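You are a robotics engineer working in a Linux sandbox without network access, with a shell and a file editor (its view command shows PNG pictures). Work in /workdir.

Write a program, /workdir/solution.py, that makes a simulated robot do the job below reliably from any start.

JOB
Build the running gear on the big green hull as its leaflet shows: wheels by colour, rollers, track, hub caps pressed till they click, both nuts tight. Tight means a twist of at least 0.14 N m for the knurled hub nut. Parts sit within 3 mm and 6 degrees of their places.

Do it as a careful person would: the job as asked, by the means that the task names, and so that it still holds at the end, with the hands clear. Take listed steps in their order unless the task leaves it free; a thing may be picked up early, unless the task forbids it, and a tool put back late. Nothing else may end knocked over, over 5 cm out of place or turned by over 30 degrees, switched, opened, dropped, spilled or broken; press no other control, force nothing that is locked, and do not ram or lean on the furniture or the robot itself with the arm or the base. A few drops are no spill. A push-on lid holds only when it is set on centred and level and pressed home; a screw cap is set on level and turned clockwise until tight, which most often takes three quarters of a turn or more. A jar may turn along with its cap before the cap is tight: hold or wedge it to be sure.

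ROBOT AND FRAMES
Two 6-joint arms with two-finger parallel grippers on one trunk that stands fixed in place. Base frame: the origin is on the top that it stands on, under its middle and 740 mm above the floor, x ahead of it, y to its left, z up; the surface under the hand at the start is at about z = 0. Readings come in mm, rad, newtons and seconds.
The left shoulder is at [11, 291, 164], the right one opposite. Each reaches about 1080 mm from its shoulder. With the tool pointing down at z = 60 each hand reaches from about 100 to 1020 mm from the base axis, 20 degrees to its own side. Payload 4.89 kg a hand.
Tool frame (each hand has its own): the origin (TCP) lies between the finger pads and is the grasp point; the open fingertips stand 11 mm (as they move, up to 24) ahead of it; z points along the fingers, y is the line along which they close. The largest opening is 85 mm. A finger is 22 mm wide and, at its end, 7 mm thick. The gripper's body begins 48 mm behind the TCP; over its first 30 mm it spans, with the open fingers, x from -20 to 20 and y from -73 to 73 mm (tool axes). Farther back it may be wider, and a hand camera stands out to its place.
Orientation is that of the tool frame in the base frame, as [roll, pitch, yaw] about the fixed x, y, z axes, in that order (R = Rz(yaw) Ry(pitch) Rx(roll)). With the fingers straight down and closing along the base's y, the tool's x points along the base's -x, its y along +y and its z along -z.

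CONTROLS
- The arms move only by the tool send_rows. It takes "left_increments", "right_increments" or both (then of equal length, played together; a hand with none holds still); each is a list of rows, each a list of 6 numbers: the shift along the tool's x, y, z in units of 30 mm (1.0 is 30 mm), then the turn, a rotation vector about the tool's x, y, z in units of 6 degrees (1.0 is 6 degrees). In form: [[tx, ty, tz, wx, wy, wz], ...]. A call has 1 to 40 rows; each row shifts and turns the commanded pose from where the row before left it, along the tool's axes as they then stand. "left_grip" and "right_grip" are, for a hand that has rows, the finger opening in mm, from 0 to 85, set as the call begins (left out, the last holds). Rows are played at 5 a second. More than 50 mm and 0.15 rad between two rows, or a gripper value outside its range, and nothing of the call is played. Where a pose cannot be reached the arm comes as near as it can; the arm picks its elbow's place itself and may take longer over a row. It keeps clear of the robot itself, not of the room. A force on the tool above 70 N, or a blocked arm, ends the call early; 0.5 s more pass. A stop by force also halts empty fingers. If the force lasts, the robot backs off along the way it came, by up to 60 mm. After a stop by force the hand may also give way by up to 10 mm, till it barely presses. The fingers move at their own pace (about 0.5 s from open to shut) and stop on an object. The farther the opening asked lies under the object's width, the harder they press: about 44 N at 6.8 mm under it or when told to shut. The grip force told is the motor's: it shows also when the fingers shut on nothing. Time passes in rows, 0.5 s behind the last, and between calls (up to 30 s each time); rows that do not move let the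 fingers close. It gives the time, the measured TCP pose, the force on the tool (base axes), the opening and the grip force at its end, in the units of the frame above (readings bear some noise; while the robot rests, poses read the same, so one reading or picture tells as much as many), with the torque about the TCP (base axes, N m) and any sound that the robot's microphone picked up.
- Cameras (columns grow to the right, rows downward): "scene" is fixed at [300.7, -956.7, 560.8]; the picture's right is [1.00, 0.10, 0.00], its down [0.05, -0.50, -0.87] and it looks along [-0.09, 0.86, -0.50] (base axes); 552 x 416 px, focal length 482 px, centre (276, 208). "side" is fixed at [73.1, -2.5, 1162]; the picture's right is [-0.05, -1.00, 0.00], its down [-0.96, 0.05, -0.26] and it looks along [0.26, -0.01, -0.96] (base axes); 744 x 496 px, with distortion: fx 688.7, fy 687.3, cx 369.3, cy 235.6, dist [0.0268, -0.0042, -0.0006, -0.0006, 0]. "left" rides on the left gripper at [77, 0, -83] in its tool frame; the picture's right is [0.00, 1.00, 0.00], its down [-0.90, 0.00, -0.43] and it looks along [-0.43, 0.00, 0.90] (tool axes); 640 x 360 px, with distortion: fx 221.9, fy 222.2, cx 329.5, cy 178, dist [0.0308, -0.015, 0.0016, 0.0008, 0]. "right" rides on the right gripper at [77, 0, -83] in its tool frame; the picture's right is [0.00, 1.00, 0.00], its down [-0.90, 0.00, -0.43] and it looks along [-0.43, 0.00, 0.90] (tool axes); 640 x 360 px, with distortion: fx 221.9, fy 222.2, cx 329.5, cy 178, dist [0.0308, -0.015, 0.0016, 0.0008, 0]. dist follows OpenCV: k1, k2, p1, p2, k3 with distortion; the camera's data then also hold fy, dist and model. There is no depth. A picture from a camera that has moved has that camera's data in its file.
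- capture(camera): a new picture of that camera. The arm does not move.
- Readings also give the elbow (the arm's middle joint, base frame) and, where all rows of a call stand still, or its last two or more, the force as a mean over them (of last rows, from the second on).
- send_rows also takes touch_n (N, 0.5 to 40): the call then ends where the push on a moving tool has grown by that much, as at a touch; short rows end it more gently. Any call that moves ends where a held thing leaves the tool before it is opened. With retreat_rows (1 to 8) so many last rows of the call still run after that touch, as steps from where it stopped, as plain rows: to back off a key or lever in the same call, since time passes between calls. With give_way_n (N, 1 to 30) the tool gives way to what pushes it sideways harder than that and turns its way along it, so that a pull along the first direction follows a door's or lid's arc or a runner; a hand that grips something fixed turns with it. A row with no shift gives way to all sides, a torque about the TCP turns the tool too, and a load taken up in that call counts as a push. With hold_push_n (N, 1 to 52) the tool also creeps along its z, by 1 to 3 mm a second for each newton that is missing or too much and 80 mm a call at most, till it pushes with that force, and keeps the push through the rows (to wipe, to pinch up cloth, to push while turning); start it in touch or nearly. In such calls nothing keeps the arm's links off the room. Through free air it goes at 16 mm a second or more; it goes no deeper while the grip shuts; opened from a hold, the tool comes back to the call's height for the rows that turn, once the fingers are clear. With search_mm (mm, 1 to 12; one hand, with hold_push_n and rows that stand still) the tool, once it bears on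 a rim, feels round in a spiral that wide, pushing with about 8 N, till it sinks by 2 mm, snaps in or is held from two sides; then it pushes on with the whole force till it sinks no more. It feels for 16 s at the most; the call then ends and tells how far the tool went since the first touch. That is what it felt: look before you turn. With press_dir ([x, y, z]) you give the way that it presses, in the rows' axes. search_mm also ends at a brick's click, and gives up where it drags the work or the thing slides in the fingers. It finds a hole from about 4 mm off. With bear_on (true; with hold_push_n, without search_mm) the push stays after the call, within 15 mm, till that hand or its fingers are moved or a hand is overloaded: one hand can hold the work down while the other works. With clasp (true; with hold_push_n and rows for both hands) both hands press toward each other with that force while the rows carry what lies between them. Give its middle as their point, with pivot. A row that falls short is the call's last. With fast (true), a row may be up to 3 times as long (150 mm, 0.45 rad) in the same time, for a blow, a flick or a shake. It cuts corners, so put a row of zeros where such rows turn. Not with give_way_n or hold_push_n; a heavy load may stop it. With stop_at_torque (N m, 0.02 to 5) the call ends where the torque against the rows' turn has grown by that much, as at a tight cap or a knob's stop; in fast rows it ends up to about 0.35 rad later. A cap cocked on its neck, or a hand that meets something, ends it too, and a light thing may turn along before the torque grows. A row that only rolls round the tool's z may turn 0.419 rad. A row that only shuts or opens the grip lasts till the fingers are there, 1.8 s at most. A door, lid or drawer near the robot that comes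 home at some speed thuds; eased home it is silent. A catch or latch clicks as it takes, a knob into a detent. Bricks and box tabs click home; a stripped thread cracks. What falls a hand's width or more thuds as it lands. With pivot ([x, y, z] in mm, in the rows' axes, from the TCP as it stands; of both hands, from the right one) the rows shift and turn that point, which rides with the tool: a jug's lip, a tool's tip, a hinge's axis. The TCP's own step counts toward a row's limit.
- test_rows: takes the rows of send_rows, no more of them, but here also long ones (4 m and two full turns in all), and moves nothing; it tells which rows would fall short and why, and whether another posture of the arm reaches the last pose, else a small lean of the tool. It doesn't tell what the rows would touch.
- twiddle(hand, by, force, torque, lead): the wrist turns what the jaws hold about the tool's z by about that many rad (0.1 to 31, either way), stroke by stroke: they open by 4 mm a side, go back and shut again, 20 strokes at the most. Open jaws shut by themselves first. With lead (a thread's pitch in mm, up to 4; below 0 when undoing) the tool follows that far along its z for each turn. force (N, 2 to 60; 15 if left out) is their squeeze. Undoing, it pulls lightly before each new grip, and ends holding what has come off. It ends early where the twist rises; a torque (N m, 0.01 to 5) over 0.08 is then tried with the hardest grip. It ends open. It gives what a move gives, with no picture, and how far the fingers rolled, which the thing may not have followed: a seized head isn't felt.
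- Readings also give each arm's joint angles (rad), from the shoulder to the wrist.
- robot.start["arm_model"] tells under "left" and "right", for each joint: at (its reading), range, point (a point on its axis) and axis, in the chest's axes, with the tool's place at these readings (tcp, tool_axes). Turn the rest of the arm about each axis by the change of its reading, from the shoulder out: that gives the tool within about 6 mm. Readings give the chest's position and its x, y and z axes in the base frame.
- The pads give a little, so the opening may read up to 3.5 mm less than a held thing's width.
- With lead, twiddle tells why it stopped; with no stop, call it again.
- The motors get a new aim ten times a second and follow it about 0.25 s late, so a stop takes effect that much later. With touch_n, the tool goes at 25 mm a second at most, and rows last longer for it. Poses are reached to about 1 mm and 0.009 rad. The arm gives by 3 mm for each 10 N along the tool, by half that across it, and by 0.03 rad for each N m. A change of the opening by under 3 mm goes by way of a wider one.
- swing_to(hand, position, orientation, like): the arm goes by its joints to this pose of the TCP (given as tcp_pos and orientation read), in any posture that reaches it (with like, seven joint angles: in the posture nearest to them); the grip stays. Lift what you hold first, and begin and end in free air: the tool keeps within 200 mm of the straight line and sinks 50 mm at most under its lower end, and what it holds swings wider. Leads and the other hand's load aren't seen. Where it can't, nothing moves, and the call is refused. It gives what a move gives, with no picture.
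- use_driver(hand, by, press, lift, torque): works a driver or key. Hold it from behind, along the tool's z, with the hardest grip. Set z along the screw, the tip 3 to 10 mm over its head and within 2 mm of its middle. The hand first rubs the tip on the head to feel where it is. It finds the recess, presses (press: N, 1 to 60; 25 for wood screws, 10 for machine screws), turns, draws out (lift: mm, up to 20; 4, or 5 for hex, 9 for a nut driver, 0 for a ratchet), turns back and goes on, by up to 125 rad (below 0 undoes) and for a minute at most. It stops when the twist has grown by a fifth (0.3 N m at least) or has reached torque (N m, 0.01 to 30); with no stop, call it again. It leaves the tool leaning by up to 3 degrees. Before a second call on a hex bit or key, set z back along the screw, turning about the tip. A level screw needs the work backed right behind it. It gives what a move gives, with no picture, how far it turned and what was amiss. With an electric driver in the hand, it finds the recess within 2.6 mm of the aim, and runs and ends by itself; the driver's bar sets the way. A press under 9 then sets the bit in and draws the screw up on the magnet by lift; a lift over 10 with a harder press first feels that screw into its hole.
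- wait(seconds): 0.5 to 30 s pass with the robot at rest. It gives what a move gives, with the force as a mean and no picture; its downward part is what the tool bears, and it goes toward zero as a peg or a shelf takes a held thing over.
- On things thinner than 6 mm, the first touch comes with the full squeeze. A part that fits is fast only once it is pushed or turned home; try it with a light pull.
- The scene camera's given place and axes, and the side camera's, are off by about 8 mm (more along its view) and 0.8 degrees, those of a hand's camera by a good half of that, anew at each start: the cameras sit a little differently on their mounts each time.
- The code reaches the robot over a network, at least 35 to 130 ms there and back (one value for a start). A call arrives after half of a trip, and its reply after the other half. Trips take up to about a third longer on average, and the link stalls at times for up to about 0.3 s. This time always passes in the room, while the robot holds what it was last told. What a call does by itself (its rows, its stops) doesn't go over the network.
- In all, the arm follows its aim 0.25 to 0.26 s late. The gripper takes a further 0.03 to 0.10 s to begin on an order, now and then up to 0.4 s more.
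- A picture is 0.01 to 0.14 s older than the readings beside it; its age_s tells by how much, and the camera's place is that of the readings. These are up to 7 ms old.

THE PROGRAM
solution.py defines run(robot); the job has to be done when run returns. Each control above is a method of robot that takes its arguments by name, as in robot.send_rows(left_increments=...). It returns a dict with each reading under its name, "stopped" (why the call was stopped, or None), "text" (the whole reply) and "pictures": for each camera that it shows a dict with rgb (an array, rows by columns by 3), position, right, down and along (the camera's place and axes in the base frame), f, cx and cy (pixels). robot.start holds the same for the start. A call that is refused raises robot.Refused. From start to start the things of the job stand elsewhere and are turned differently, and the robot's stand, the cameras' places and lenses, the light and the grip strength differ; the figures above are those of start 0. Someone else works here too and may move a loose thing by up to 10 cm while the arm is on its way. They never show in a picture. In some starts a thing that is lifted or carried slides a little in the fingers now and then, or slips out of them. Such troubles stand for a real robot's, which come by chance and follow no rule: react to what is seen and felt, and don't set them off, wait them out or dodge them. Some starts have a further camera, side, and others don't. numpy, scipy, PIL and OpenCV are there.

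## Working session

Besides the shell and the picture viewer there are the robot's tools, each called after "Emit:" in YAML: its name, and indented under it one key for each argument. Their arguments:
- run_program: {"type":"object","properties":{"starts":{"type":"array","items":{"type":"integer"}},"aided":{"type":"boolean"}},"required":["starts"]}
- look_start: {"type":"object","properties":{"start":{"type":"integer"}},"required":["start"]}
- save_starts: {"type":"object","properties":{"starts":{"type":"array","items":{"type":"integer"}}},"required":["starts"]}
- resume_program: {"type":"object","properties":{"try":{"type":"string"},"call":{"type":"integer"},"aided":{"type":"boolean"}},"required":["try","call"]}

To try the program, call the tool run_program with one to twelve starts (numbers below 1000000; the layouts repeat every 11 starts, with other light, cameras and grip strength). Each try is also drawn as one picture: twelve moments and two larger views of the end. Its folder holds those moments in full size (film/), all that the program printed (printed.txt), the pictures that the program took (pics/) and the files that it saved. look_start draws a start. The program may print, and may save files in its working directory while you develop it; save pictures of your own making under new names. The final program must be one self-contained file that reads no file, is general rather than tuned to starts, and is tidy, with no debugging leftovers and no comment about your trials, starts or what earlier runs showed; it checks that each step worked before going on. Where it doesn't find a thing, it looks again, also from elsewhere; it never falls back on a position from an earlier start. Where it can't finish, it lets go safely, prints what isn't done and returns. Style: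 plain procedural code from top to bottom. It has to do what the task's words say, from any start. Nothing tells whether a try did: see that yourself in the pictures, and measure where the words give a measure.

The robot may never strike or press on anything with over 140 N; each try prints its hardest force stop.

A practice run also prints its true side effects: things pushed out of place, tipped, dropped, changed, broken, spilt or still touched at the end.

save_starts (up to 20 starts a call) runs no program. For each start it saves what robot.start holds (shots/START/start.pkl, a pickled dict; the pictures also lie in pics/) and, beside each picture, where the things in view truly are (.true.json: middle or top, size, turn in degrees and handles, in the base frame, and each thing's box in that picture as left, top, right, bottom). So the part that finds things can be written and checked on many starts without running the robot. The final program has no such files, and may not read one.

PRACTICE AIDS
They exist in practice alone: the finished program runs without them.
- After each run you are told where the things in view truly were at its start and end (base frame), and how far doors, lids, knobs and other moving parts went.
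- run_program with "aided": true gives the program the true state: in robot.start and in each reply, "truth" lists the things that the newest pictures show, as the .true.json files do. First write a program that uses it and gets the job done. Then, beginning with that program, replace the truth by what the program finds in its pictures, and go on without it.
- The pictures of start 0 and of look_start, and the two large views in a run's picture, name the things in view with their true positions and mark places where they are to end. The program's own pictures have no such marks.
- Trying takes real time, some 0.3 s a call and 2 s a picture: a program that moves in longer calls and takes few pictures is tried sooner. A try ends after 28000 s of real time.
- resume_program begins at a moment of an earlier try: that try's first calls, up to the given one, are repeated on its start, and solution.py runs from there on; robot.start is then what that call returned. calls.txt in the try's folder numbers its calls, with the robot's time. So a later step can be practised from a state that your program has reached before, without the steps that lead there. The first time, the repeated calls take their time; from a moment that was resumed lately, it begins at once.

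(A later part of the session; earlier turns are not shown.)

```bash
cd /workdir && cat dev/p3_vis.py
```

```text
# ---------------------------------------------------------------- cameras

def mounted(view, mount):
    """The view with its camera set on the tool; mount corrects the camera's turn (mrad) and place."""
    axes, fingers = tool_axes(view['pose']), gripper_balls(view['gap'])
    return dict(view, mount=mount, place=view['pose'][:3] + axes @ (CAMERA_PLACE + mount[3:]),
                axes=axes @ CAMERA_AXES @ Rotation.from_rotvec(mount[:3] / 1000).as_matrix(),
                robot=np.vstack([placed(view['pose'][None], fingers[fingers[:, 0] < 20])[0], *view['arms']]))


def make_view(picture, reading, hand, mount):
    lens = np.array([[picture['f'], 0, picture['cx'] - .5], [0, picture.get('fy', picture['f']), picture['cy'] - .5],
                     [0, 0, 1]])
    pose, other = read_pose(reading, hand), read_pose(reading, OTHER[hand])
    arms = [arm_balls(hand, pose[None])[1][0], *(balls[0] for balls in arm_balls(OTHER[hand], other[None])[:2])]
    return mounted(dict(rgb=picture['rgb'], soft=cv2.GaussianBlur(np.sqrt(np.float32(picture['rgb'])), (0, 0), .6),
                        lens=lens, dist=np.array(picture.get('dist', np.zeros(5)), float), pose=pose, arms=arms,
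                        gap=min(reading[hand + '_finger_gap'], 85)), mount)


def project(view, points):
    seen = (np.asarray(points, float) - view['place']) @ view['axes']
    depth = np.maximum(seen[..., 2], 1e-6)
    x, y = seen[..., 0] / depth, seen[..., 1] / depth
    r = np.minimum(x * x + y * y, 3.5)
    k1, k2, p1, p2 = view['dist'][:4]
    stretch = 1 + k1 * r + k2 * r * r
    bent = np.stack([x * stretch + 2 * p1 * x * y + p2 * (r + 2 * x * x),
                     y * stretch + p1 * (r + 2 * y * y) + 2 * p2 * x * y], -1)
    bent[r >= 3.5] = -9
    return bent * np.diag(view['lens'])[:2] + view['lens'][:2, 2]


def in_picture(view, pixels, border):
    return ((pixels > border) & (pixels < np.array(view['rgb'].shape[1::-1]) - 1 - border)).all(-1)


def sight_lines(view, pixels):
    flat = cv2.undistortPointsIter(np.float64(pixels).reshape(-1, 1, 2), view['lens'], view['dist'], None, None,
                                   (3, 30, 1e-8)).reshape(-1, 2)
    return np.c_[flat, np.ones(len(flat))]


def sample(image, pixels):
    pixels = np.float32(pixels)
    return cv2.remap(image, pixels[..., 0], pixels[..., 1], cv2.INTER_LINEAR)


def behind_blocks(blocks, eye, points, margin):
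    hidden = np.zeros(len(points), bool)
    for block in blocks:
        shear = np.array([[1, 0, 0], [0, 1, 0], [-block[6], 0, 1]])
        start, ray = eye @ shear, (points - eye) @ shear + 1e-9
        a, b = (block[0:6:2] - margin - start) / ray, (block[1:6:2] + margin - start) / ray
        hidden |= np.maximum(np.minimum(a, b).max(1), 0) < np.minimum(np.maximum(a, b).min(1), 1)
    return hidden


def behind_balls(balls, eye, points, margin):
    rays, centres = np.float32(unit(points - eye)), balls[:, :3] - eye
    far = np.linalg.norm(centres, axis=1)
    cones = np.sqrt(np.maximum(far ** 2 - (balls[:, 3] + margin) ** 2, 1)) / far
    return ((rays @ np.float32(unit(centres)).T > np.float32(cones))
            & (far < np.linalg.norm(points - eye, axis=1)[:, None])).any(1)


def behind_posts(posts, eye, points, margin):
    posts, ray = np.reshape(posts, (-1, 5)), (points - eye)[:, None] + 1e-9
    a, b = (posts[:, 3] - margin - eye[2]) / ray[..., 2], (posts[:, 4] + margin - eye[2]) / ray[..., 2]
    first, last = np.minimum(a, b), np.minimum(np.maximum(a, b), 1)
    axis = posts[:, :2] - eye[:2]
    nearest = np.clip((axis * ray[..., :2]).sum(2) / (ray[..., :2] ** 2).sum(2), first, last)
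    apart = np.linalg.norm(nearest[..., None] * ray[..., :2] - axis, axis=2)
    return ((first < last) & (apart < posts[:, 2] + margin)).any(1)


def behind_furniture(job, eye, points, margin):
    hidden = behind_blocks(CAMERA_POST, eye, points, margin)
    for frame, blocks in ((job['hull'], HULL_BLOCKS), (job['bench'], BENCH_BLOCKS)):
        hidden |= behind_blocks(blocks, to_frame(frame, eye), to_frame(frame, points), margin)
    return hidden


def calibrate(views):
    """The camera's mount that best agrees with the features matched between views; None if they are too few."""
    sift, features = cv2.SIFT_create(1500, contrastThreshold=.012, enable_precise_upscale=True), []
    for view in views:
        keys, marks = sift.detectAndCompute(cv2.cvtColor(view['rgb'], cv2.COLOR_RGB2GRAY), None)
        lines = sight_lines(view, [key.pt for key in keys])
        free = ~behind_balls(view['robot'], view['place'], view['place'] + 300 * lines @ view['axes'].T, 8)
        features.append((lines[free], np.sqrt(marks[free] / marks[free].sum(1, keepdims=True))))
    pairs = []
    for a in range(len(views)):
        for b in range(a):
            if np.linalg.norm(views[a]['place'] - views[b]['place']) > 60:
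                alike = features[a][1] @ features[b][1].T
                mate = alike.argmax(1)
                second, first = (1.000001 - np.partition(alike, -2, axis=1)[:, -2:]).T
                for i in np.nonzero((alike.argmax(0)[mate] == np.arange(len(mate))) & (first < .64 * second))[0]:
                    pairs.append([a, b, *features[a][0][i], *features[b][0][mate[i]]])

    def off_line(mount, pairs):
        places = poses[:, :3] + tool_axes(poses) @ (CAMERA_PLACE + mount[3:])
        axes = tool_axes(poses) @ CAMERA_AXES @ Rotation.from_rotvec(mount[:3] / 1000).as_matrix()
        a, b = pairs[:, :2].T.astype(int)
        u, w = np.einsum('nij,nj->ni', axes[a], pairs[:, 2:5]), np.einsum('nij,nj->ni', axes[b], pairs[:, 5:8])
        base = places[b] - places[a]
        slopes = np.c_[np.einsum('nji,nj->ni', axes[a], np.cross(w, base))[:, :2],
                       np.einsum('nji,nj->ni', axes[b], np.cross(base, u))[:, :2]]
        return views[0]['lens'][0, 0] * (base * np.cross(u, w)).sum(1) / np.linalg.norm(slopes, axis=1)

    mount, pairs, poses = np.zeros(6), np.array(pairs), np.array([view['pose'] for view in views])
    for scale in (4, 1.5, .6, .3):
        pairs = pairs[abs(off_line(mount, pairs)) < 5 * scale] if len(pairs) else pairs
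        if len(pairs) < 200:
            return None
        mount = least_squares(off_line, mount, args=(pairs,), loss='cauchy', f_scale=scale).x
    return mount


# ---------------------------------------------------------------- fitting outlines to pictures

def circle_edge(centre, radius, angles):
    c, s = np.cos(angles), np.sin(angles)
    return np.c_[centre + radius * np.c_[c, s, 0 * c], -s, c, 0 * c]


def straight_edge(a, b, count):
    a, b = np.array(a, float), np.array(b, float)
    return np.c_[a + (b - a) * ((np.arange(count) + .5) / count)[:, None], np.tile(unit(b - a), (count, 1))]


def round_edges(shape, at, eye):
    """Points and directions along the rims and flanks that an upright round thing shows from the eye."""
    away = at[:2] - eye[:2]
    heading, far, edges = np.arctan2(away[1], away[0]), np.linalg.norm(away), []
    for radius, height, side in RIMS[shape]:
        angles = np.linspace(0, 2 * np.pi, int(8 + 3 * radius), endpoint=False)
        shown = side * (radius + far * np.cos(angles)) >= 0
        edges.append(circle_edge(at + [0, 0, height], radius, heading + angles[shown]))
    if shape in SHAPES and far > 40:
        radius, low, high = SHAPES[shape][-1]
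        for angle in heading + np.array([1, -1]) * np.arccos(-radius / far):
            foot = at + radius * np.array([np.cos(angle), np.sin(angle), 0])
            edges.append(straight_edge(foot + [0, 0, low + 1], foot + [0, 0, high - 2], int(high / 2.5)))
    return np.vstack(edges)


def find_edges(view, edges, reach):
    """Looks across each expected edge: where the picture's edge lies, its normal and how much to trust it."""
    pixels = project(view, edges[:, :3])
    along = unit(project(view, edges[:, :3] + .1 * edges[:, 3:]) - pixels)
    normal, steps = along[:, ::-1] * [-1, 1], np.arange(-reach - 1, reach + 1.01, .25)
    grid = pixels[:, None] + steps[:, None] * normal[:, None]
    profile = sum(sample(view['soft'], grid + k * along[:, None]) for k in (-1, 0, 1)) / 3
    slope, steps = np.linalg.norm(profile[:, 4:] - profile[:, :-4], axis=2), steps[2:-2]
    peak = (slope[:, 1:-1] >= slope[:, :-2]) & (slope[:, 1:-1] >= slope[:, 2:])
    best, rows = (slope[:, 1:-1] * peak / (1 + (steps[1:-1] / reach) ** 2)).argmax(1) + 1, np.arange(len(edges))
    around = np.clip(best[:, None] + np.arange(-4, 5), 0, len(steps) - 1)
    weight = np.maximum(slope[rows[:, None], around] - .6 * slope[rows, best, None], 1e-9)
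    shift = (weight * steps[around]).sum(1) / weight.sum(1)
    return pixels + shift[:, None] * normal, normal, np.minimum(slope[rows, best] / .8, 1) * peak[rows, best - 1]


def in_sight(view, edges):
    keep = in_picture(view, project(view, edges[:, :3]), 6)
    return edges[keep & ~behind_balls(view['robot'], view['place'], edges[:, :3], 2)]


def fit_outline(sights, move, spread, reaches):
    """Fits the shift that move(shift, points) applies to the edges of sights, [(view, edges)].

    spread is how large each number of the shift may be expected to be.  Returns the shift and the share of the
    edges that were met in the pictures.
    """
    sights, shift = [(view, edges) for view, edges in sights if len(edges) > 5], np.zeros(len(spread))
    if not sights:
        return shift, 0

    def look(edges, view, reach):
        points = move(shift, edges[:, :3])
        return find_edges(view, np.c_[points, move(shift, edges[:, :3] + edges[:, 3:]) - points], reach)

    def misses(trial):
        return np.concatenate([((project(view, move(trial, edges[:, :3])) - pixels) * normal).sum(1)
                               for (view, edges), (pixels, normal, _) in zip(sights, found)])

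    def cost(trial):
        miss = misses(trial) / (.15 * reach + .15)
        return np.r_[np.sqrt(trust) * miss / (1 + miss * miss) ** .35, trial / np.array(spread)]

    for reach in reaches:
        found = [look(edges, view, reach) for view, edges in sights]
        trust = np.concatenate([f[2] for f in found])
        shift = least_squares(lambda x: cost(x - 1), shift + 1, method='lm', max_nfev=60).x - 1
    return shift, np.mean((abs(misses(shift)) < .8) & (trust > .3))


def slide_about(pivot):
    """A move for fit_outline: along x and y, and about the upright through the pivot."""
    def move(shift, points):
        return to_base(np.r_[pivot[:2] + shift[:2], shift[2]], points - [*pivot[:2], 0])
    return move


# ---------------------------------------------------------------- finding the hull

def spot_hull(view):
    """The hull's frame, roughly, from the green top of its side, and how well it matches."""
    step = 3.
    xs, ys = np.arange(200, 650, step), np.arange(-950, 500, step)
    grid = np.dstack([*np.meshgrid(xs, ys, indexing='ij'), np.full((len(xs), len(ys)), HULL_TOP)])
    light = np.log(cv2.GaussianBlur(view['rgb'], (0, 0), .8).astype(np.float32) + 8)
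    green = light[..., 1] - (light[..., 0] + light[..., 2]) / 2
    green = sample(np.clip((green - np.median(green)) / .08, 0, 1), project(view, grid))
    best = (-1, None)
    for yaw in np.arange(-20, 21, 1.):
        inside = np.zeros((81, 161), np.uint8)
        outline = to_base(np.array([0, 0, yaw]), HULL_OUTLINE) / step + [40, 80]
        cv2.fillPoly(inside, [np.int32(np.round(outline[:, ::-1] * 16))], 1, shift=4)
        rim = cv2.dilate(inside, np.ones((11, 11))) - inside
        match = cv2.filter2D(green, -1, np.float32(inside / inside.sum() - rim / rim.sum()), borderType=0)
        i, j = np.unravel_index(match.argmax(), match.shape)
        if match[i, j] > best[0]:
            best = (match[i, j], np.array([xs[i], ys[j], yaw]))
    return best[1], best[0]


def hull_edges(job, view):
    """The edges of the hull and of the round parts on it that this view should show."""
    eye = view['place']
    corners = to_base(job['hull'], np.c_[HULL_OUTLINE, np.full(len(HULL_OUTLINE), HULL_TOP)])
    edges = [straight_edge(corners[0], corners[-1], 80), straight_edge(corners[0], corners[1], 8),
             straight_edge(corners[-2], corners[-1], 8)]
    for shape, places in (('axle', ROAD_AXLES + END_AXLES), ('pin', ROLLER_PINS)):
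        edges += [round_edges(shape, to_base(job['hull'], [*place, 0]), eye) for place in places]
    edges += [thing_edges(at_home(job, step), view) for step in job['fitted'] if step[0] != 'track']
    edges = in_sight(view, np.vstack(edges))
    return edges[~behind_posts(hull_posts(job), eye, edges[:, :3], -.5)]


def fit_hull(job, views, reaches):
    """The hull's frame as these views show it, and the share of its edges that they confirm."""
    sights = [(view, hull_edges(job, view)) for view in views]
    shift, share = fit_outline(sights, slide_about(job['hull']), [2, 2, .5], reaches)
    return job['hull'] + shift, share


# ---------------------------------------------------------------- finding loose parts

def table_plan(job, view):
    """The view drawn down onto the table: its tint against the bare table, how unlike it that is, what is in sight."""
    eye = view['place']
    step = max(.7, eye[2] / 280)
    low, high = job['bench'][:2] + TABLE[0], job['bench'][:2] + TABLE[1]
    low, high = np.maximum(low + 3, eye[:2] - 1.3 * eye[2] - 40), np.minimum(high - 3, eye[:2] + 1.3 * eye[2] + 40)
    xs, ys = (low[k] + step * np.arange(max(3, int((high[k] - low[k]) / step / 3)) * 3) for k in (0, 1))
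    grid = np.dstack([*np.meshgrid(xs, ys, indexing='ij'), np.zeros((len(xs), len(ys)))])
    pixels = project(view, grid)
    light = np.log(sample(view['rgb'], pixels).astype(np.float32) + 4)
    coarse = grid[1::3, 1::3].reshape(-1, 3)
    free = in_picture(view, pixels[1::3, 1::3], 3).ravel()
    free[free] = ~(behind_furniture(job, eye, coarse[free], 2) | behind_balls(view['robot'], eye, coarse[free], 2)
                   | behind_blocks(np.array([[-23, 46, -197, 197, 140, 186, 0]]), to_frame(job['hull'], eye),
                                   to_frame(job['hull'], coarse[free]), 0))
    free = free.reshape(len(xs) // 3, len(ys) // 3)
    bare = light[1::3, 1::3]
    blueness = bare[..., 2] - bare[..., 0]
    plain = free & (blueness > .08) & (blueness < .55) & (bare[..., 1] > np.log(45))
    if plain.sum() < 50:
        return None
    usual = np.median(bare[plain], 0)
    plain &= abs(blueness - usual[2] + usual[0]) < .12
    for width in (40, 20):
        weight = cv2.GaussianBlur(np.float32(plain), (0, 0), width / step / 3)[..., None]
        local = (cv2.GaussianBlur(bare * plain[..., None], (0, 0), width / step / 3) + .01 * usual) / (weight + .01)
        plain &= (bare - local).mean(2) > -.35
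    tint = light - cv2.resize(np.float32(local), None, fx=3, fy=3)
    hue = np.hypot(tint[..., 2] - tint[..., 0], 1.5 * tint[..., 1] - .75 * (tint[..., 0] + tint[..., 2]))
    odd = np.clip(np.maximum((hue - .06) / .2, (-tint.mean(2) - .3) / .4), 0, 1)
    free = np.kron(free, np.ones((3, 3), bool))
    return dict(view=view, origin=low, step=step, tint=tint, odd=np.float32(odd * free), free=np.float32(free))


def plan_cells(plan, points):
    """The cells (column, row) of the plan at which these points appear."""
    eye = plan['view']['place']
    below = eye[:2] + (points[..., :2] - eye[:2]) * (eye[2] / (eye[2] - points[..., 2:]))
    return ((below - plan['origin']) / plan['step'])[..., ::-1]


def match_shape(plan, shape, spot):
    """Slides the silhouette of an upright part round a spot: the best match and the place of its foot."""
    angles, size = np.radians(np.arange(0, 360, 15)), int(62 / plan['step'])
    middle = np.r_[spot, SHAPES[shape][-1][2] / 2]
    centre = plan_cells(plan, middle)
    rims = np.vstack([circle_edge([*spot, z], r, angles)[:, :3] for r, low, high in SHAPES[shape] for z in (low, high)])
    outline = plan_cells(plan, rims) - centre
    half = int(abs(outline).max() + 5 / plan['step'])
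    inside = np.zeros((2 * half + 1,) * 2, np.uint8)
    cv2.fillConvexPoly(inside, cv2.convexHull(np.int32(np.round((outline + half) * 16))), 1, shift=4)
    depth, apart = (cv2.distanceTransform(m, cv2.DIST_L2, 3) * plan['step'] for m in (inside, 1 - inside))
    inner, rim = np.float32((depth > 1.2) * (1 + 3 * (depth < 5))), np.float32((apart > 1.2) & (apart < 5))
    size = 2 * (half + int(10 / plan['step'])) + 1
    odd, free = (cv2.getRectSubPix(plan[key], (size, size), tuple(map(float, centre))) for key in ('odd', 'free'))
    odd_in, free_in, odd_rim, free_rim = (cv2.matchTemplate(image, mask / mask.sum(), cv2.TM_CCORR)
                                          for mask in (inner, rim) for image in (odd, free))
    match = odd_in / np.maximum(free_in, .75) - odd_rim / np.maximum(free_rim, .1) - np.maximum(.6 - free_rim, 0)
    match = cv2.GaussianBlur(match, (0, 0), .8)
    i, j = np.unravel_index(match.argmax(), match.shape)
    eye = plan['view']['place']
    return match[i, j], np.r_[spot + (np.array([i, j]) - len(match) // 2) * plan['step'] * (1 - middle[2] / eye[2]), 0]


def name_by_colour(shape, tint):
    """The kind of part that has this shape and this tint against the table, or None."""
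    shade, warmth, green = tint.mean(), tint[0] - tint[2], tint[1] - (tint[0] + tint[2]) / 2
    if shape == 'wheel':
        if warmth < -.12:
            return 'idler'
        if green > .12 and warmth < 1.1:
            return 'green wheel'
        if warmth > .95 and green < -.15:
            return 'drive wheel'
        if warmth > .5 and shade > -.5:
            return 'tan wheel'
        return 'dark wheel' if warmth < .5 and shade < -.45 else None
    if shape == 'nut':
        return 'nut' if warmth > .9 and green > 0 else None
    if shape == 'cap':
        return 'cap' if .15 < warmth < .7 and shade > -.15 else None
    return 'roller' if warmth < .5 and shade < -.15 else None


def top_tint(plan, shape, at):
    radius, _, top = SHAPES[shape][-1]
    face = np.vstack([circle_edge(at + [0, 0, top], radius * k, np.radians(np.arange(0, 360, 20)))[:, :3]
                      for k in (.55, .7, .8)])
    cells = plan_cells(plan, face)[None]
    return np.median(sample(plan['tint'], cells)[0], 0)


def see_parts(plan):
    """The round parts that stand on the table in this plan."""
    depth = cv2.distanceTransform(np.uint8(cv2.medianBlur(plan['odd'], 5) > .5), cv2.DIST_L2, 5) * plan['step']
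    width = 2 * int(8 / plan['step']) + 1
    peaks = np.argwhere((depth >= cv2.dilate(depth, np.ones((width, width)))) & (depth > 3.5) & (depth < 34))
    eye, tried, parts = plan['view']['place'], [], []
    for i, j in peaks[np.argsort(-depth[tuple(peaks.T)])]:
        below = plan['origin'] + plan['step'] * np.array([i, j])
        if any(np.linalg.norm(below - other) < 10 for other in tried):
            continue
        tried.append(below)
        for shape in SHAPES:
            if .4 < depth[i, j] / SHAPES[shape][0][0] < 1.7:
                match, at = match_shape(plan, shape, below + (eye[:2] - below) * SHAPES[shape][-1][2] / 2 / eye[2])
                kind = name_by_colour(shape, top_tint(plan, shape, at)) if match > .55 else None
                if kind:
                    parts.append(dict(kind=kind, at=at, match=match, range=np.linalg.norm(at - eye)))
    kept = []
    for part in sorted(parts, key=lambda part: -part['match']):
        if not any(overlap(part, other) for other in kept):
            kept.append(part)
    return kept


def overlap(a, b):
    reach = sum(WIDTH[SHAPE_OF[thing['kind']]] for thing in (a, b)) / 2
    return np.linalg.norm(a['at'][:2] - b['at'][:2]) < .8 * reach


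def see_track(plan):
    """The track, if this plan shows most of it."""
    scale, eye = 2.5 / plan['step'], plan['view']['place']
    dark = plan['odd'] * (plan['tint'].mean(2) < -.45)
    dark = cv2.dilate(np.float32(dark), np.ones((2, 2)))
    dark = cv2.resize(dark, None, fx=1 / scale, fy=1 / scale, interpolation=cv2.INTER_AREA)
    grow, best = eye[2] / (eye[2] - TRACK_HEIGHT / 2), (0, None, None)
    lines = [(track_line(radius, 4)[0][:, :2], weight) for radius, weight in ((20.5, 1), (7, -.5), (34, -.5))]
    for yaw in np.arange(-90, 90, 1.5):
        stencil = np.zeros((181, 181), np.float32)
        for line, weight in lines:
            cells = np.int32(np.round(to_base(np.array([0, 0, yaw]), line) * grow / 2.5 + 90))
            np.add.at(stencil, tuple(cells.T), weight / len(cells))
        for flip in (0, 180):
            match = cv2.filter2D(dark, -1, stencil[::-1, ::-1].copy() if flip else stencil, borderType=0)
            i, j = np.unravel_index(match.argmax(), match.shape)
            if match[i, j] > best[0]:
                best = (match[i, j], plan['origin'] + (np.array([i, j]) + .5) * 2.5 - plan['step'] / 2, yaw + flip)
    match, below, yaw = best
    if match < .45:
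        return None
    at = np.r_[eye[:2] + (below - eye[:2]) / grow, 0]
    return dict(kind='track', at=at, yaw=yaw, match=match, range=np.linalg.norm(at - eye))


def track_edges(thing, view):
    """Of each stretch of the track, the foot of the side that faces the camera and the top of the other side."""
    frame, edges = np.r_[thing['at'][:2], thing['yaw']], []
    for radius, outward in ((TRACK_OUTSIDE, 1), (TRACK_INSIDE, -1)):
        points, along = track_line(radius, 4)
        normal = outward * along[:, [1, 0, 2]] * [1, -1, 0]
        facing = ((to_frame(frame, view['place']) - points) * normal).sum(1) > 0
        points[:, 2] = thing['at'][2] + np.where(facing, 0, TRACK_HEIGHT)
        edges.append(np.c_[to_base(frame, points), to_base(frame * [0, 0, 1], along)])
    return np.vstack(edges)


def thing_edges(thing, view):
    if thing['kind'] == 'track':
        return in_sight(view, track_edges(thing, view))
    edges = in_sight(view, round_edges(SHAPE_OF[thing['kind']], thing['at'], view['place']))
    if thing['kind'] == 'drive wheel':
        edges = edges[edges[:, 2] > thing['at'][2] + 1]
    return edges[~behind_posts(posts_of(thing)[-1], view['place'], edges[:, :3], -.5)]


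def measure(job, thing, views, reaches=(3, 1.5, 1.5)):
    """The thing at the place that its edges show, and the share of the edges that were met."""
    sights = []
    for view in views:
        edges = thing_edges(thing, view)
        sights.append((view, edges[~behind_furniture(job, view['place'], edges[:, :3], 1)]))
    is_track = thing['kind'] == 'track'
    shift, share = fit_outline(sights, slide_about(thing['at']), [3, 3, 1 if is_track else .01], reaches)
    moved = dict(thing, at=thing['at'] + [*shift[:2], 0])
    return dict(moved, yaw=thing['yaw'] + shift[2]) if is_track else moved, share




def fit_held(held, view, spread, reaches):
    """The tool's pose in the held thing's frame as the view shows it, and the share of the edges that were met."""
    pose = held['pose']
    view = mounted(dict(view, pose=pose, arms=[]), view['mount'])

    def move(shift, points):
        return (points - pose[:3] - shift[:3]) @ tool_axes(pose + shift) @ tool_axes(pose).T + pose[:3]

    edges = thing_edges(dict(kind=held['kind'], at=np.zeros(3), yaw=0), view)
    shift, share = fit_outline([(view, edges)], move, spread, reaches)
    return pose + shift, share
```

```bash
cd /workdir && cat dev/p4_move.py dev/x_dev.py
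```

```text
# ---------------------------------------------------------------- moving

def act(job, control, **arguments):
    """Calls a control of the robot and keeps what it reads and hears."""
    job['now'] = getattr(job['robot'], control)(**arguments)
    job['heard'] += str(job['now'].get('heard') or '')
    return job['now']


def pose_now(job):
    return read_pose(job['now'], job['hand'])


def gap_now(job):
    return min(job['now'][job['hand'] + '_finger_gap'], 85)


def raised(pose, height):
    return pose + [0, 0, height, 0, 0, 0]


def poses_along(hand, corners, stride):
    """Poses from corner to corner; the long legs swing round the arm's foot."""
    poses = [corners[0]]
    for a, b in zip(corners, corners[1:]):
        ends = [complex(*(corner[:2] - ARM_FOOT[hand])) for corner in (a, b)]
        radius, angle, long = np.abs(ends), np.angle(ends), np.linalg.norm(b[:2] - a[:2]) > 200
        across = np.hypot(np.ptp(radius), radius.max() * np.ptp(angle)) if long else np.linalg.norm(b[:2] - a[:2])
        count = max(np.hypot(across, b[2] - a[2]) / stride, abs(b[3:] - a[3:]).sum() / min(7.5, stride / 2), 1)
        count = int(np.ceil(count)) + 1
        leg = np.linspace(a, b, count)
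        if long:
            arc = np.linspace(*radius, count) * np.exp(1j * np.linspace(*angle, count))
            leg[:, :2] = ARM_FOOT[hand] + np.c_[arc.real, arc.imag]
        poses += list(leg[1:])
    return np.array(poses)


def rows_along(poses):
    axes = tool_axes(poses)
    shifts = np.einsum('kji,kj->ki', axes[:-1], np.diff(poses[:, :3], axis=0)) / 30
    turns = Rotation.from_matrix(axes[:-1].transpose(0, 2, 1) @ axes[1:]).as_rotvec(degrees=True) / 6
    return np.c_[shifts, turns].tolist()


def play(job, rows, grip=None, **options):
    """Plays the rows on the working hand.  Returns why they were stopped, or None."""
    if grip is not None:
        options[job['hand'] + '_grip'] = float(np.clip(grip, 0, 85))
    for first in range(0, len(rows), 40):
        if act(job, 'send_rows', **{job['hand'] + '_increments': rows[first:first + 40]}, **options)['stopped']:
            break
    if job['held'] and gap_now(job) < WIDTH[SHAPE_OF[job['held']['kind']]] - 6:
        kind, job['held'] = job['held']['kind'], None
        raise Trouble('the %s slipped out of the fingers' % kind)
    return job['now']['stopped']


def glide(job, goal, stride=30, grip=None, **options):
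    """Moves straight to a pose near by.  Returns why it was stopped, or None."""
    return play(job, rows_along(poses_along(job['hand'], [pose_now(job), goal], stride)) + STILL, grip, **options)


def settle(job, goal, tolerance):
    """Corrects the last millimetres that the arm stands off a pose."""
    for _ in range(4):
        miss = abs(pose_now(job) - goal)
        if np.linalg.norm(miss[:2]) < tolerance and miss[2] < 1.2 and miss[3:].max() < .25:
            break
        play(job, rows_along(np.array([pose_now(job), goal])) + STILL * 2)


def set_grip(job, gap):
    play(job, STILL * 2, gap)


def ways(hand, start, goal):
    """The corners of ways from start to goal, the simplest first."""
    yield [start, goal]
    for height in (120, 230, 280, 340, 420, 500):
        up, over = (raised(pose, max(0, height - pose[2])) for pose in (start, goal))
        yield [start, up, over, goal]
        yield [start, up, np.r_[over[:3], up[3:]], over, goal]
        yield [start, up, np.r_[up[:3], over[3:]], over, goal]
    chance = np.random.default_rng(0)
    for _ in range(60):
        height = chance.uniform(240, 520)
        up, over = (raised(pose, max(0, height - pose[2]) * chance.integers(2)) for pose in (start, goal))
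        middle = np.r_[(start[:2] + goal[:2]) / 2 + chance.normal(0, 120, 2), height,
                       start[3] + (goal[3] - start[3]) * chance.uniform(), 0, 0]
        yield [start, up, middle, over, goal]


def route(job, goal, gap):
    """The poses of a free way to the goal, or None."""
    hand, start, best = job['hand'], pose_now(job), (8, None)
    for corners in ways(hand, start, goal):
        poses = poses_along(hand, corners, 16)
        room = clearance(job, hand, poses, gap, held=job['held'])
        if room[-1] < 1:
            return None
        wanted = np.minimum(25, np.minimum(*(min(room[k], 20) + .12 * np.linalg.norm(poses[:, :3] - poses[k, :3], axis=1)
                                             for k in (0, -1))))
        lack = (wanted - room).max() + 99 * (room.min() < min(room[0], 3) - 2)
        if lack < best[0]:
            poses = poses_along(hand, corners, 40)
            if in_reach(job, poses):
                best = (lack, poses)
        if best[0] < 2:
            break
    return best[1]


def in_reach(job, poses):
    """Whether the robot itself finds that it can follow these poses."""
    picks = np.unique(np.linspace(0, len(poses) - 1, min(len(poses), 41)).round().astype(int))
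    try:
        reply = job['robot'].test_rows(**{job['hand'] + '_increments': rows_along(poses[picks])})
    except job['robot'].Refused:
        return False
    return 'every row is in reach' in reply['text']


def travel(job, goal, grip=None):
    """Takes the working hand to a pose by a free way.  Returns False where there is none."""
    for _ in range(3):
        poses = route(job, goal, gap_now(job) if grip is None else grip)
        if poses is None:
            return False
        stopped = play(job, rows_along(poses) + STILL, grip)
        if stopped:
            raise Trouble('the arm was stopped on its way: %s' % stopped)
        if 3 < abs(pose_now(job) - goal).max() < 12:
            glide(job, goal)
        if abs(pose_now(job) - goal).max() < 12:
            return True
    return False


def look(job):
    """A view from the working hand's camera."""
    hand = job['hand']
    picture = job['robot'].capture(camera=hand)['pictures'][hand]
    view = make_view(picture, job['now'], hand, job['mounts'].get(hand, np.zeros(6)))
    if job['held']:
        view['arms'].append(placed(view['pose'][None], load_balls(job['held']) + [0, 0, 0, 5])[0])
    return mounted(view, view['mount'])


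def park(job, hand):
    job['hand'], rest = hand, rest_pose(job, hand)
    if abs(pose_now(job) - rest).max() > 30 and not travel(job, rest):
        raise Trouble('the %s arm finds no way out of the work' % hand)




# ================= development only
import pickle, time, traceback, copy
np.set_printoptions(precision=1, suppress=True, linewidth=200)
LOG, TEXT, JOB = [], [], {}


def state(job):
    return copy.deepcopy({k: v for k, v in job.items() if k not in ('robot', 'now')})


def plain(r):
    return {k: v for k, v in r.items() if k not in ('pictures', 'arm_model')}


def dev(job, tag, **k):
    h = job['hand']; r = job['now']
    if 'grasp' in k:
        g = k['grasp']; k = dict(kind=g['thing']['kind'][:5], at=g['thing']['at'][:2], ch=g['choice'][:5].round(), room=g['room'], len=int(g['length']), hand=g['hand'][0])
    TEXT.append('c%d t%.0f %d %s %s F%s M%s g%.1f %s %s' % (JOB['n'], r['time'], len(job['fitted']), (job['held'] or {}).get('kind', ''), tag, r[h + '_ft_force'], r[h + '_moment'], r[h + '_finger_gap'],
                ' '.join('%s=%s' % (a, '%.2f' % b if isinstance(b, float) else b) for a, b in k.items()), r.get('heard', '')))
    JOB['bad'] = JOB.get('bad', 0) + (tag == 'trouble')
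    if JOB['bad'] > 9 or r['time'] > JOB['t0'] + 1400: raise RuntimeError('dev abort')
    if tag in ('shut', 'left', 'trouble'):
        JOB['tag'] = tag; look(job)
    if tag == 'trouble' and JOB['bad'] - JOB['bad0'] > 2: raise KeyboardInterrupt


class Spy:
    def __init__(self, robot):
        self.robot, self.start, self.Refused = robot, robot.start, robot.Refused

    def __getattr__(self, name):
        def call(**k):
            t = time.time(); r = getattr(self.robot, name)(**k); JOB['n'] += 1; JOB['real'][name] = JOB['real'].get(name, 0) + round(time.time() - t, 1)
            if name == 'capture':
                pic = dict(r['pictures'][k['camera']]); pic['rgb'] = cv2.imencode('.png', pic['rgb'])[1]
                job = JOB['job']; tag = JOB.pop('tag', None) or [f.name for f in traceback.extract_stack() if f.name not in ('look', 'call', 'tour', 'dev')][-1]
                LOG.append(dict(tag=tag, hand=k['camera'], pic=pic, r=plain(job['now']), job=state(job), n=JOB['n'], truth=r.get('truth')))
            elif name == 'test_rows':
                if 'every row is in reach' not in r['text']: TEXT.append('c%d test: %s' % (JOB['n'], r['text'][:300]))
            else:
                extra = {a: b for a, b in r.items() if not a.startswith(('left', 'right', 'chest', 'truth', 'pict', 'text', 'time', 'stopped', 'arm_m', 'head'))}
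                if [e for e in extra if 'went since' not in e] or r['stopped'] and 'as was asked' not in r['stopped']: TEXT.append('c%d   ! %s %s' % (JOB['n'], str(r['stopped'])[:110], extra))
                JOB.setdefault('calls', []).append((JOB['n'], name, k, plain(r)))
            return r
        return call


def act(job, control, _act=act, **k):
    JOB['job'] = job
    return _act(job, control, **k)


def print(*a, _print=print):
    TEXT.append('>>> ' + ' '.join(map(str, a)))
    if not str(a[0]).startswith('Trying'): _print(*a)


def do_step(job, step, _do=do_step):
    JOB['bad0'] = JOB.get('bad', 0)
    try:
        _do(job, step)
    except KeyboardInterrupt:
        print('SKIP', step[0]); recover(job)


def run(robot, _run=run):
    JOB.clear(); LOG.clear(); TEXT.clear(); JOB.update(n=0, t0=robot.start['time'], real={}); t = time.time()
    try:
        _run(Spy(robot))
    except Exception:
        TEXT.append(traceback.format_exc()[-1500:]); print('CRASH')
    finally:
        if 'job' in JOB: TEXT.append('hull %s bench %s' % (JOB['job']['hull'], JOB['job']['bench']))
        TEXT.append('real %.0f cpu %.0f %s' % (time.time() - t, time.process_time(), {a: round(b) for a, b in JOB['real'].items()}))
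        pickle.dump(LOG, open('log.pkl', 'wb')); pickle.dump(JOB.get('calls'), open('calls.pkl', 'wb')); open('log.txt', 'w').write('\n'.join(TEXT) + '\n')
```

```bash
cd /workdir && sed -n 1,330p dev/p5_job.py
```

```text
# ---------------------------------------------------------------- looking round

def tour(job, centre, offsets):
    """Views from those of the poses round a centre that the hand can get to."""
    views = []
    for offset in offsets:
        if travel(job, np.r_[centre[:2], 0, 0, 0, 0] + offset, 85):
            views.append(look(job))
    return views


def find_hull(job):
    """Finds the hull from high above, and again from straight over it."""
    for y in (-320, -560, -80):
        for view in tour(job, (440, y), [(0, 0, 420, 0, 10, 0)]):
            guess, match = spot_hull(view)
            for view in tour(job, guess, [(85, 0, 400, 0, 10, 0)] * int(match > .3)):
                hull, match = spot_hull(view)
                hull, share = fit_hull(dict(job, hull=hull), [view], (6, 4, 2))
                if match > .4 and share > .4:
                    job['hull'], job['bench'] = hull, hull if job['bench'] is None else job['bench']
                    return
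    raise Trouble('the green hull was not found')


def calibration_tour(job, centre, more=()):
    """Measures how the working hand's camera sits, and returns the views taken for it."""
    views = []
    for height in (0, 40):
        views += tour(job, centre, np.array(CALIBRATION_POSES + list(more)) + [0, 0, height, 0, 0, 0])
        mount = calibrate(views)
        if mount is not None:
            job['mounts'][job['hand']] = mount
            return [mounted(view, mount) for view in views]
    raise Trouble('the %s camera could not be calibrated' % job['hand'])


def survey(job):
    """Finds the hull, calibrates the right camera and maps the loose parts."""
    park(job, 'left')
    job['hand'] = 'right'
    find_hull(job)
    park(job, 'left')
    job['hand'] = 'right'
    views = calibration_tour(job, job['hull'], TABLE_POSES)
    job['hull'] = fit_hull(job, views, (4, 2))[0]
    job['hull'] = job['bench'] = fit_hull(job, [view for view in views if view['pose'][2] < 290], (2, 1.5))[0]
    for view in views:
        note_parts(job, view)


def take_hand(job, hand):
    """Makes this the working hand, with the other one out of its way."""
    if hand != job['hand']:
        park(job, OTHER[hand])
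        job['hand'] = hand
    if hand not in job['mounts']:
        calibration_tour(job, job['hull'] + [-20, 270, 0])


def worth(thing):
    return thing['match'] - thing['range'] / 1500


def forget(job, thing):
    job['loose'] = [other for other in job['loose'] if other is not thing]


def is_gone(plan, thing):
    """Whether the plan shows bare table where the thing should be."""
    posts = np.array(posts_of(thing))
    if thing['kind'] == 'track':
        points = np.c_[posts[:, :2], posts[:, 4] / 2]
    else:
        points = circle_edge(thing['at'] + [0, 0, posts[-1, 4] / 2], 4, np.arange(12.))[:, :3]
    odd, free = (sample(plan[key], plan_cells(plan, points)[None])[0] for key in ('odd', 'free'))
    return (free > .9).sum() >= min(len(points), 30) and odd[free > .9].mean() < .2


def note_parts(job, view):
    """Brings the map of the loose parts up to date with a view, and returns the round parts that it shows."""
    plan = table_plan(job, view)
    if plan is None:
        return []
    job['loose'] = [thing for thing in job['loose'] if not is_gone(plan, thing)]
    parts = see_parts(plan)
    for part in parts:
        known = [thing for thing in job['loose'] if thing['kind'] != 'track' and overlap(thing, part)]
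        if all(worth(part) > worth(thing) for thing in known):
            for thing in known:
                forget(job, thing)
            job['loose'].append(part)
    kinds = [thing['kind'] for thing in job['loose'] + [job['held']] if thing] + [step[0] for step in job['fitted']]
    if 'track' not in kinds and view['place'][2] > 180:
        track = see_track(plan)
        if track:
            job['loose'].append(measure(job, track, [view])[0])
    return parts


def search_table(job, kind):
    """Looks over the table from one place after another until a part of this kind shows."""
    take_hand(job, 'right')
    for offset in TABLE_POSES + MORE_TABLE_POSES:
        for view in tour(job, job['bench'], [offset]):
            note_parts(job, view)
        if any(thing['kind'] == kind for thing in job['loose']):
            return
    raise Trouble('no %s was found' % kind)


# ---------------------------------------------------------------- picking up

def all_of(*values):
    """Every combination of the values, one to a row."""
    return np.stack(np.meshgrid(*values, indexing='ij'), -1).reshape(-1, len(values)).astype(float)


def grasp_poses(thing, choices):
    """The poses that grip a thing.

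    A choice is yaw, pitch, roll, the offset along the fingers' width, the rise of the fingertips, and three numbers
    that bend the way out away from the fingers' line.
    """
    shape, (yaw, pitch, _, offset, rise) = SHAPE_OF[thing['kind']], choices.T[:5]
    poses = np.c_[np.zeros((len(choices), 3)), choices[:, :3]]
    axes, ahead = tool_axes(poses), np.c_[np.cos(np.radians(yaw)), np.sin(np.radians(yaw)), 0 * yaw]
    tips = thing['at'] + ahead * (offset - 7 * np.clip(pitch / 20, -1, 1))[:, None]
    tips[:, 2] += FINGERTIP_HEIGHT[shape] + rise + abs(axes[:, 2, :2]) @ [11, WIDTH[shape] / 2 + 5]
    poses[:, :3] = tips - fingertip(WIDTH[shape]) * axes[:, :, 2]
    return poses


def within_limits(thing, choices):
    """The choices cut down so that both pads get a hold on a round part."""
    shape, choices = SHAPE_OF[thing['kind']], choices.copy()
    depth = SHAPES[shape][-1][2] - 6
    steepest = min(24, np.degrees(np.arcsin((depth - 1) / (WIDTH[shape] + 5))))
    choices[:, 1:4] = np.clip(choices[:, 1:4], [-50, -steepest, -4], [70, steepest, 4])
    highest = np.maximum(depth - (WIDTH[shape] + 5) * abs(np.sin(np.radians(choices[:, 2]))) - 1, 2)
    choices[:, 4] = np.clip(choices[:, 4] + FINGERTIP_HEIGHT[shape], 2, highest) - FINGERTIP_HEIGHT[shape]
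    return choices


def rate_grasps(job, thing, hand, gap, choices, count):
    """The most promising of these choices as grasps, best first: much room on the way in and little tilt."""
    poses, lengths = grasp_poses(thing, choices), np.r_[0:60:6, 60:250:12]
    cost = abs(choices) @ [.005, .03, .05, .05, .05, .2, .2, .2] + .02 * np.maximum(-choices[:, 1], 0)
    for blocked in job['blocked']:
        cost += 12 * np.exp(-(((poses - blocked) / [40, 40, 40, 25, 20, 15]) ** 2).sum(1))
    best = np.argsort(cost - np.minimum(clearance(job, hand, poses, gap, thing), 12))[:count]
    directions = np.c_[unit(choices[best, 5:] - tool_axes(poses[best])[:, :, 2]), np.zeros((len(best), 3))]
    lines = poses[best, None] + lengths[:, None] * directions[:, None]
    rooms, grasps = clearance(job, hand, lines.reshape(-1, 6), gap, thing).reshape(len(best), -1), []
    for k, direction, room in zip(best, directions, rooms):
        free = np.minimum(room, 20) - 99 * (lengths < HOVER)
        least = room[:free.argmax() + 1].min() - (20 - free.max()) / 2
        grasps.append(dict(thing=thing, hand=hand, gap=gap, choice=choices[k], pose=poses[k], direction=direction,
                           length=lengths[free.argmax()], room=least, merit=min(least, 12) - cost[k]))
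    return sorted(grasps, key=lambda grasp: -grasp['merit'])


def improve(job, grasp):
    """The grasp varied by chance, in ever smaller steps, toward more room."""
    chance, thing = np.random.default_rng(len(job['blocked'])), grasp['thing']
    for scale in (1, 1, 1, .7, .7, .5, .3, .2):
        choices = grasp['choice'] + scale * chance.normal(0, [8, 6, 5, 2, 2, .12, .12, .12], (60, 8))
        choices = within_limits(thing, np.vstack([grasp['choice'], choices]))
        trial = rate_grasps(job, thing, grasp['hand'], grasp['gap'], choices, 16)[0]
        grasp = max(grasp, trial, key=lambda grasp: grasp['merit'])
    return grasp


def best_grasp(job, thing, hand, pitches, rolls, spare):
    """The best grasp in one style."""
    gap, yaws = min(85, WIDTH[SHAPE_OF[thing['kind']]] + spare), np.arange(-180, 250, 10) * MIRROR[hand]
    if thing['kind'] == 'track':
        yaws = thing['yaw'] + 90 + 180 * np.arange(-3, 3)
        choices = all_of(yaws, range(-30, 31, 10), [0], range(-90, 91, 15), [0], [0], [0], [0])
        return rate_grasps(job, thing, hand, 85, choices, 12)[0]
    choices = within_limits(thing, all_of(yaws, pitches, rolls, [0], [0], [0], [0], [0, 1] if any(pitches) else [0]))
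    grasps = rate_grasps(job, thing, hand, gap, choices, 150 if any(rolls) else 30)
    if not any(rolls) or grasps[0]['room'] < -25:
        return grasps[0]
    unlike = []
    for grasp in grasps:
        if all(abs(grasp['choice'] - other['choice']).max() > 35 for other in unlike):
            unlike.append(grasp)
    return max((improve(job, grasp) for grasp in unlike[:3]), key=lambda grasp: grasp['merit'])


def plan_grasp(job, things):
    """The easiest grasp of any of these things."""
    grasps = []
    for hand, pitches, rolls, spare, enough in GRASP_STYLES:
        for thing in things:
            grasps.append(best_grasp(job, thing, hand, pitches, rolls, spare))
            if grasps[-1]['room'] >= enough:
                return grasps[-1]
    grasp = max(grasps, key=lambda grasp: grasp['merit'])
    if grasp['room'] < 0:
        raise Trouble('there is no room to grip the %s' % things[0]['kind'])
    return grasp


def inspect_track(job, track):
    """The track measured from straight above with the whole of it in the picture, or None if it is not there."""
    for pitch, height in ((25, 130), (25, 200), (10, 260)):
        for yaw in sorted(track['yaw'] + 180 * np.arange(-2, 3), key=lambda yaw: abs(yaw - 30))[:2]:
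            pose = np.array([0, 0, height, yaw, pitch, 0.])
            pose[:2] = track['at'][:2] - (tool_axes(pose) @ CAMERA_PLACE)[:2]
            if travel(job, pose, 85):
                view = look(job)
                forget(job, track)
                note_parts(job, view)
                for found in [thing for thing in job['loose'] if thing['kind'] == 'track']:
                    return found if np.linalg.norm(found['at'] - track['at']) < 30 else None
                return None
    return track


def confirm(job, thing):
    """The thing as the camera shows it from just above, or None if it is no longer there."""
    view = look(job)
    if thing['kind'] == 'track':
        seen, share = measure(job, thing, [view], (2, 1.5))
        return thing if share > .5 and abs(seen['at'] - thing['at']).max() < 2.5 else None
    parts = [part for part in note_parts(job, view) if overlap(part, thing) and part['match'] > .7]
    seen, share = measure(job, parts[0] if parts else thing, [view])
    job['loose'] = [other for other in job['loose'] if other['kind'] == 'track' or not overlap(other, thing)]
    if not parts and share < .6:
        return None
    job['loose'].append(seen)
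    return seen if seen['kind'] == thing['kind'] and np.linalg.norm(seen['at'] - thing['at']) < 6 else None


def back_out(job):
    """Leaves a narrow place along the line that was noted for it."""
    if job['exit'] is not None:
        glide(job, job['exit'], 15)
    job['exit'] = None


def go_in(job, grasp, distance):
    """Goes along a grasp's line to this distance from the grip, ready to stop at a touch."""
    goal = grasp['pose'] + distance * grasp['direction']
    if glide(job, goal, 10, touch_n=6) and abs(pose_now(job) - goal).max() > 2.5:
        job['blocked'].append(grasp['pose'])
        raise Trouble('the hand met something on its way to the %s' % grasp['thing']['kind'])


def reach_for(job, kind):
    """Brings a hand over a part of this kind and returns the grasp, with the part as seen from there."""
    for _ in range(8):
        if not any(thing['kind'] == kind for thing in job['loose']):
            search_table(job, kind)
        things = sorted((thing for thing in job['loose'] if thing['kind'] == kind), key=lambda thing: -worth(thing))
        if kind == 'track':
            take_hand(job, 'right')
            things = [inspect_track(job, things[0])]
            if not things[0]:
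                continue
        grasp = plan_grasp(job, things)
        dev(job, 'plan', grasp=grasp)
        take_hand(job, grasp['hand'])
        outside = grasp['pose'] + grasp['length'] * grasp['direction']
        if not travel(job, outside, grasp['gap']):
            job['blocked'].append(grasp['pose'])
            continue
        job['exit'] = outside
        if grasp['length'] > HOVER:
            go_in(job, grasp, HOVER)
        seen = confirm(job, grasp['thing'])
        if seen:
            checked = rate_grasps(job, seen, grasp['hand'], grasp['gap'], grasp['choice'][None], 1)[0]
            if checked['room'] > min(grasp['room'] - 1.5, 5):
                return checked
        back_out(job)
    raise Trouble('the hand did not get to a %s' % kind)


def pick_up(job, kind):
    """Finds a part of this kind, grips it and lifts it clear."""
    grasp = reach_for(job, kind)
    thing = grasp['thing']
    job['exit'] = grasp['pose'] + grasp['length'] * grasp['direction']
    settle(job, grasp['pose'] + HOVER * grasp['direction'], 1.2)
    go_in(job, grasp, 0)
    settle(job, grasp['pose'], .8)
    pose = pose_now(job)
    set_grip(job, 0)
    forget(job, thing)
    if abs(gap_now(job) - WIDTH[SHAPE_OF[kind]]) > 3:
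        set_grip(job, grasp['gap'])
        raise Trouble('the fingers did not close on the %s' % kind)
    job['held'] = dict(kind=kind, pose=pose_in_hand(thing, pose))
    dev(job, 'shut', grasp=grasp)
    if kind == 'track':
        shifts = all_of([0, -25, 25], [0, -25, 25], [8], [0], [0], [0])
        lifts = pose + shifts[:, None] + all_of([0], [0], [0, 30, 60], [0], [0], [0])
        room = clearance(job, job['hand'], lifts.reshape(-1, 6), gap_now(job), held=job['held'])
        aside, _, job['exit'] = lifts[np.minimum(room.reshape(len(shifts), -1).min(1), 12).argmax()]
        glide(job, aside, 10)
    back_out(job)


def pose_in_hand(thing, pose):
    """The tool's pose in the frame of a thing that it has just gripped; level fingers centre and square the thing."""
    yaw = 90 * np.sign(wrap(pose[3] - thing['yaw'])) if thing['kind'] == 'track' else 0
    rolled = abs(pose[5]) > 2
    place = to_frame(np.r_[thing['at'][:2], pose[3]], pose[:3]) * [1, rolled, 1] - [0, 0, thing['at'][2]]
    return np.r_[to_base(np.array([0, 0, yaw]), place), yaw, pose[4], pose[5] * rolled]


# ---------------------------------------------------------------- putting down and fitting

def pose_for(held, at, yaw):
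    """The tool's pose that stands the held thing upright at this place, turned by this yaw."""
    return np.r_[to_base(np.r_[at[:2], yaw], held['pose'][:3]) + [0, 0, at[2]], held['pose'][3:] + [yaw, 0, 0]]


def plan_turn(job, target, enough):
    """The yaw of the held thing at which the hand has most room to set it at the target, or None."""
    held, hand = job['held'], job['hand']
    yaws = target['yaw'] + 360 * np.arange(-1, 2) if held['kind'] == 'track' else np.arange(-240, 241, 10.)
    poses, gap = np.array([pose_for(held, target['at'], yaw) for yaw in yaws]), gap_now(job) + RELEASE
    room = np.min([clearance(job, hand, raised(poses, height), min(gap, 85)) for height in (0, 20, 45)], axis=0)
    merit = np.minimum(room, 10) - abs(poses[:, 3] - pose_now(job)[3]) / 90 - abs(poses[:, 3] - 20) / 60
    if held['kind'] == 'nut':
        merit -= abs(poses[:, 3] - NUT_YAW * MIRROR[hand]) / 5 + 99 * (room < enough)
```

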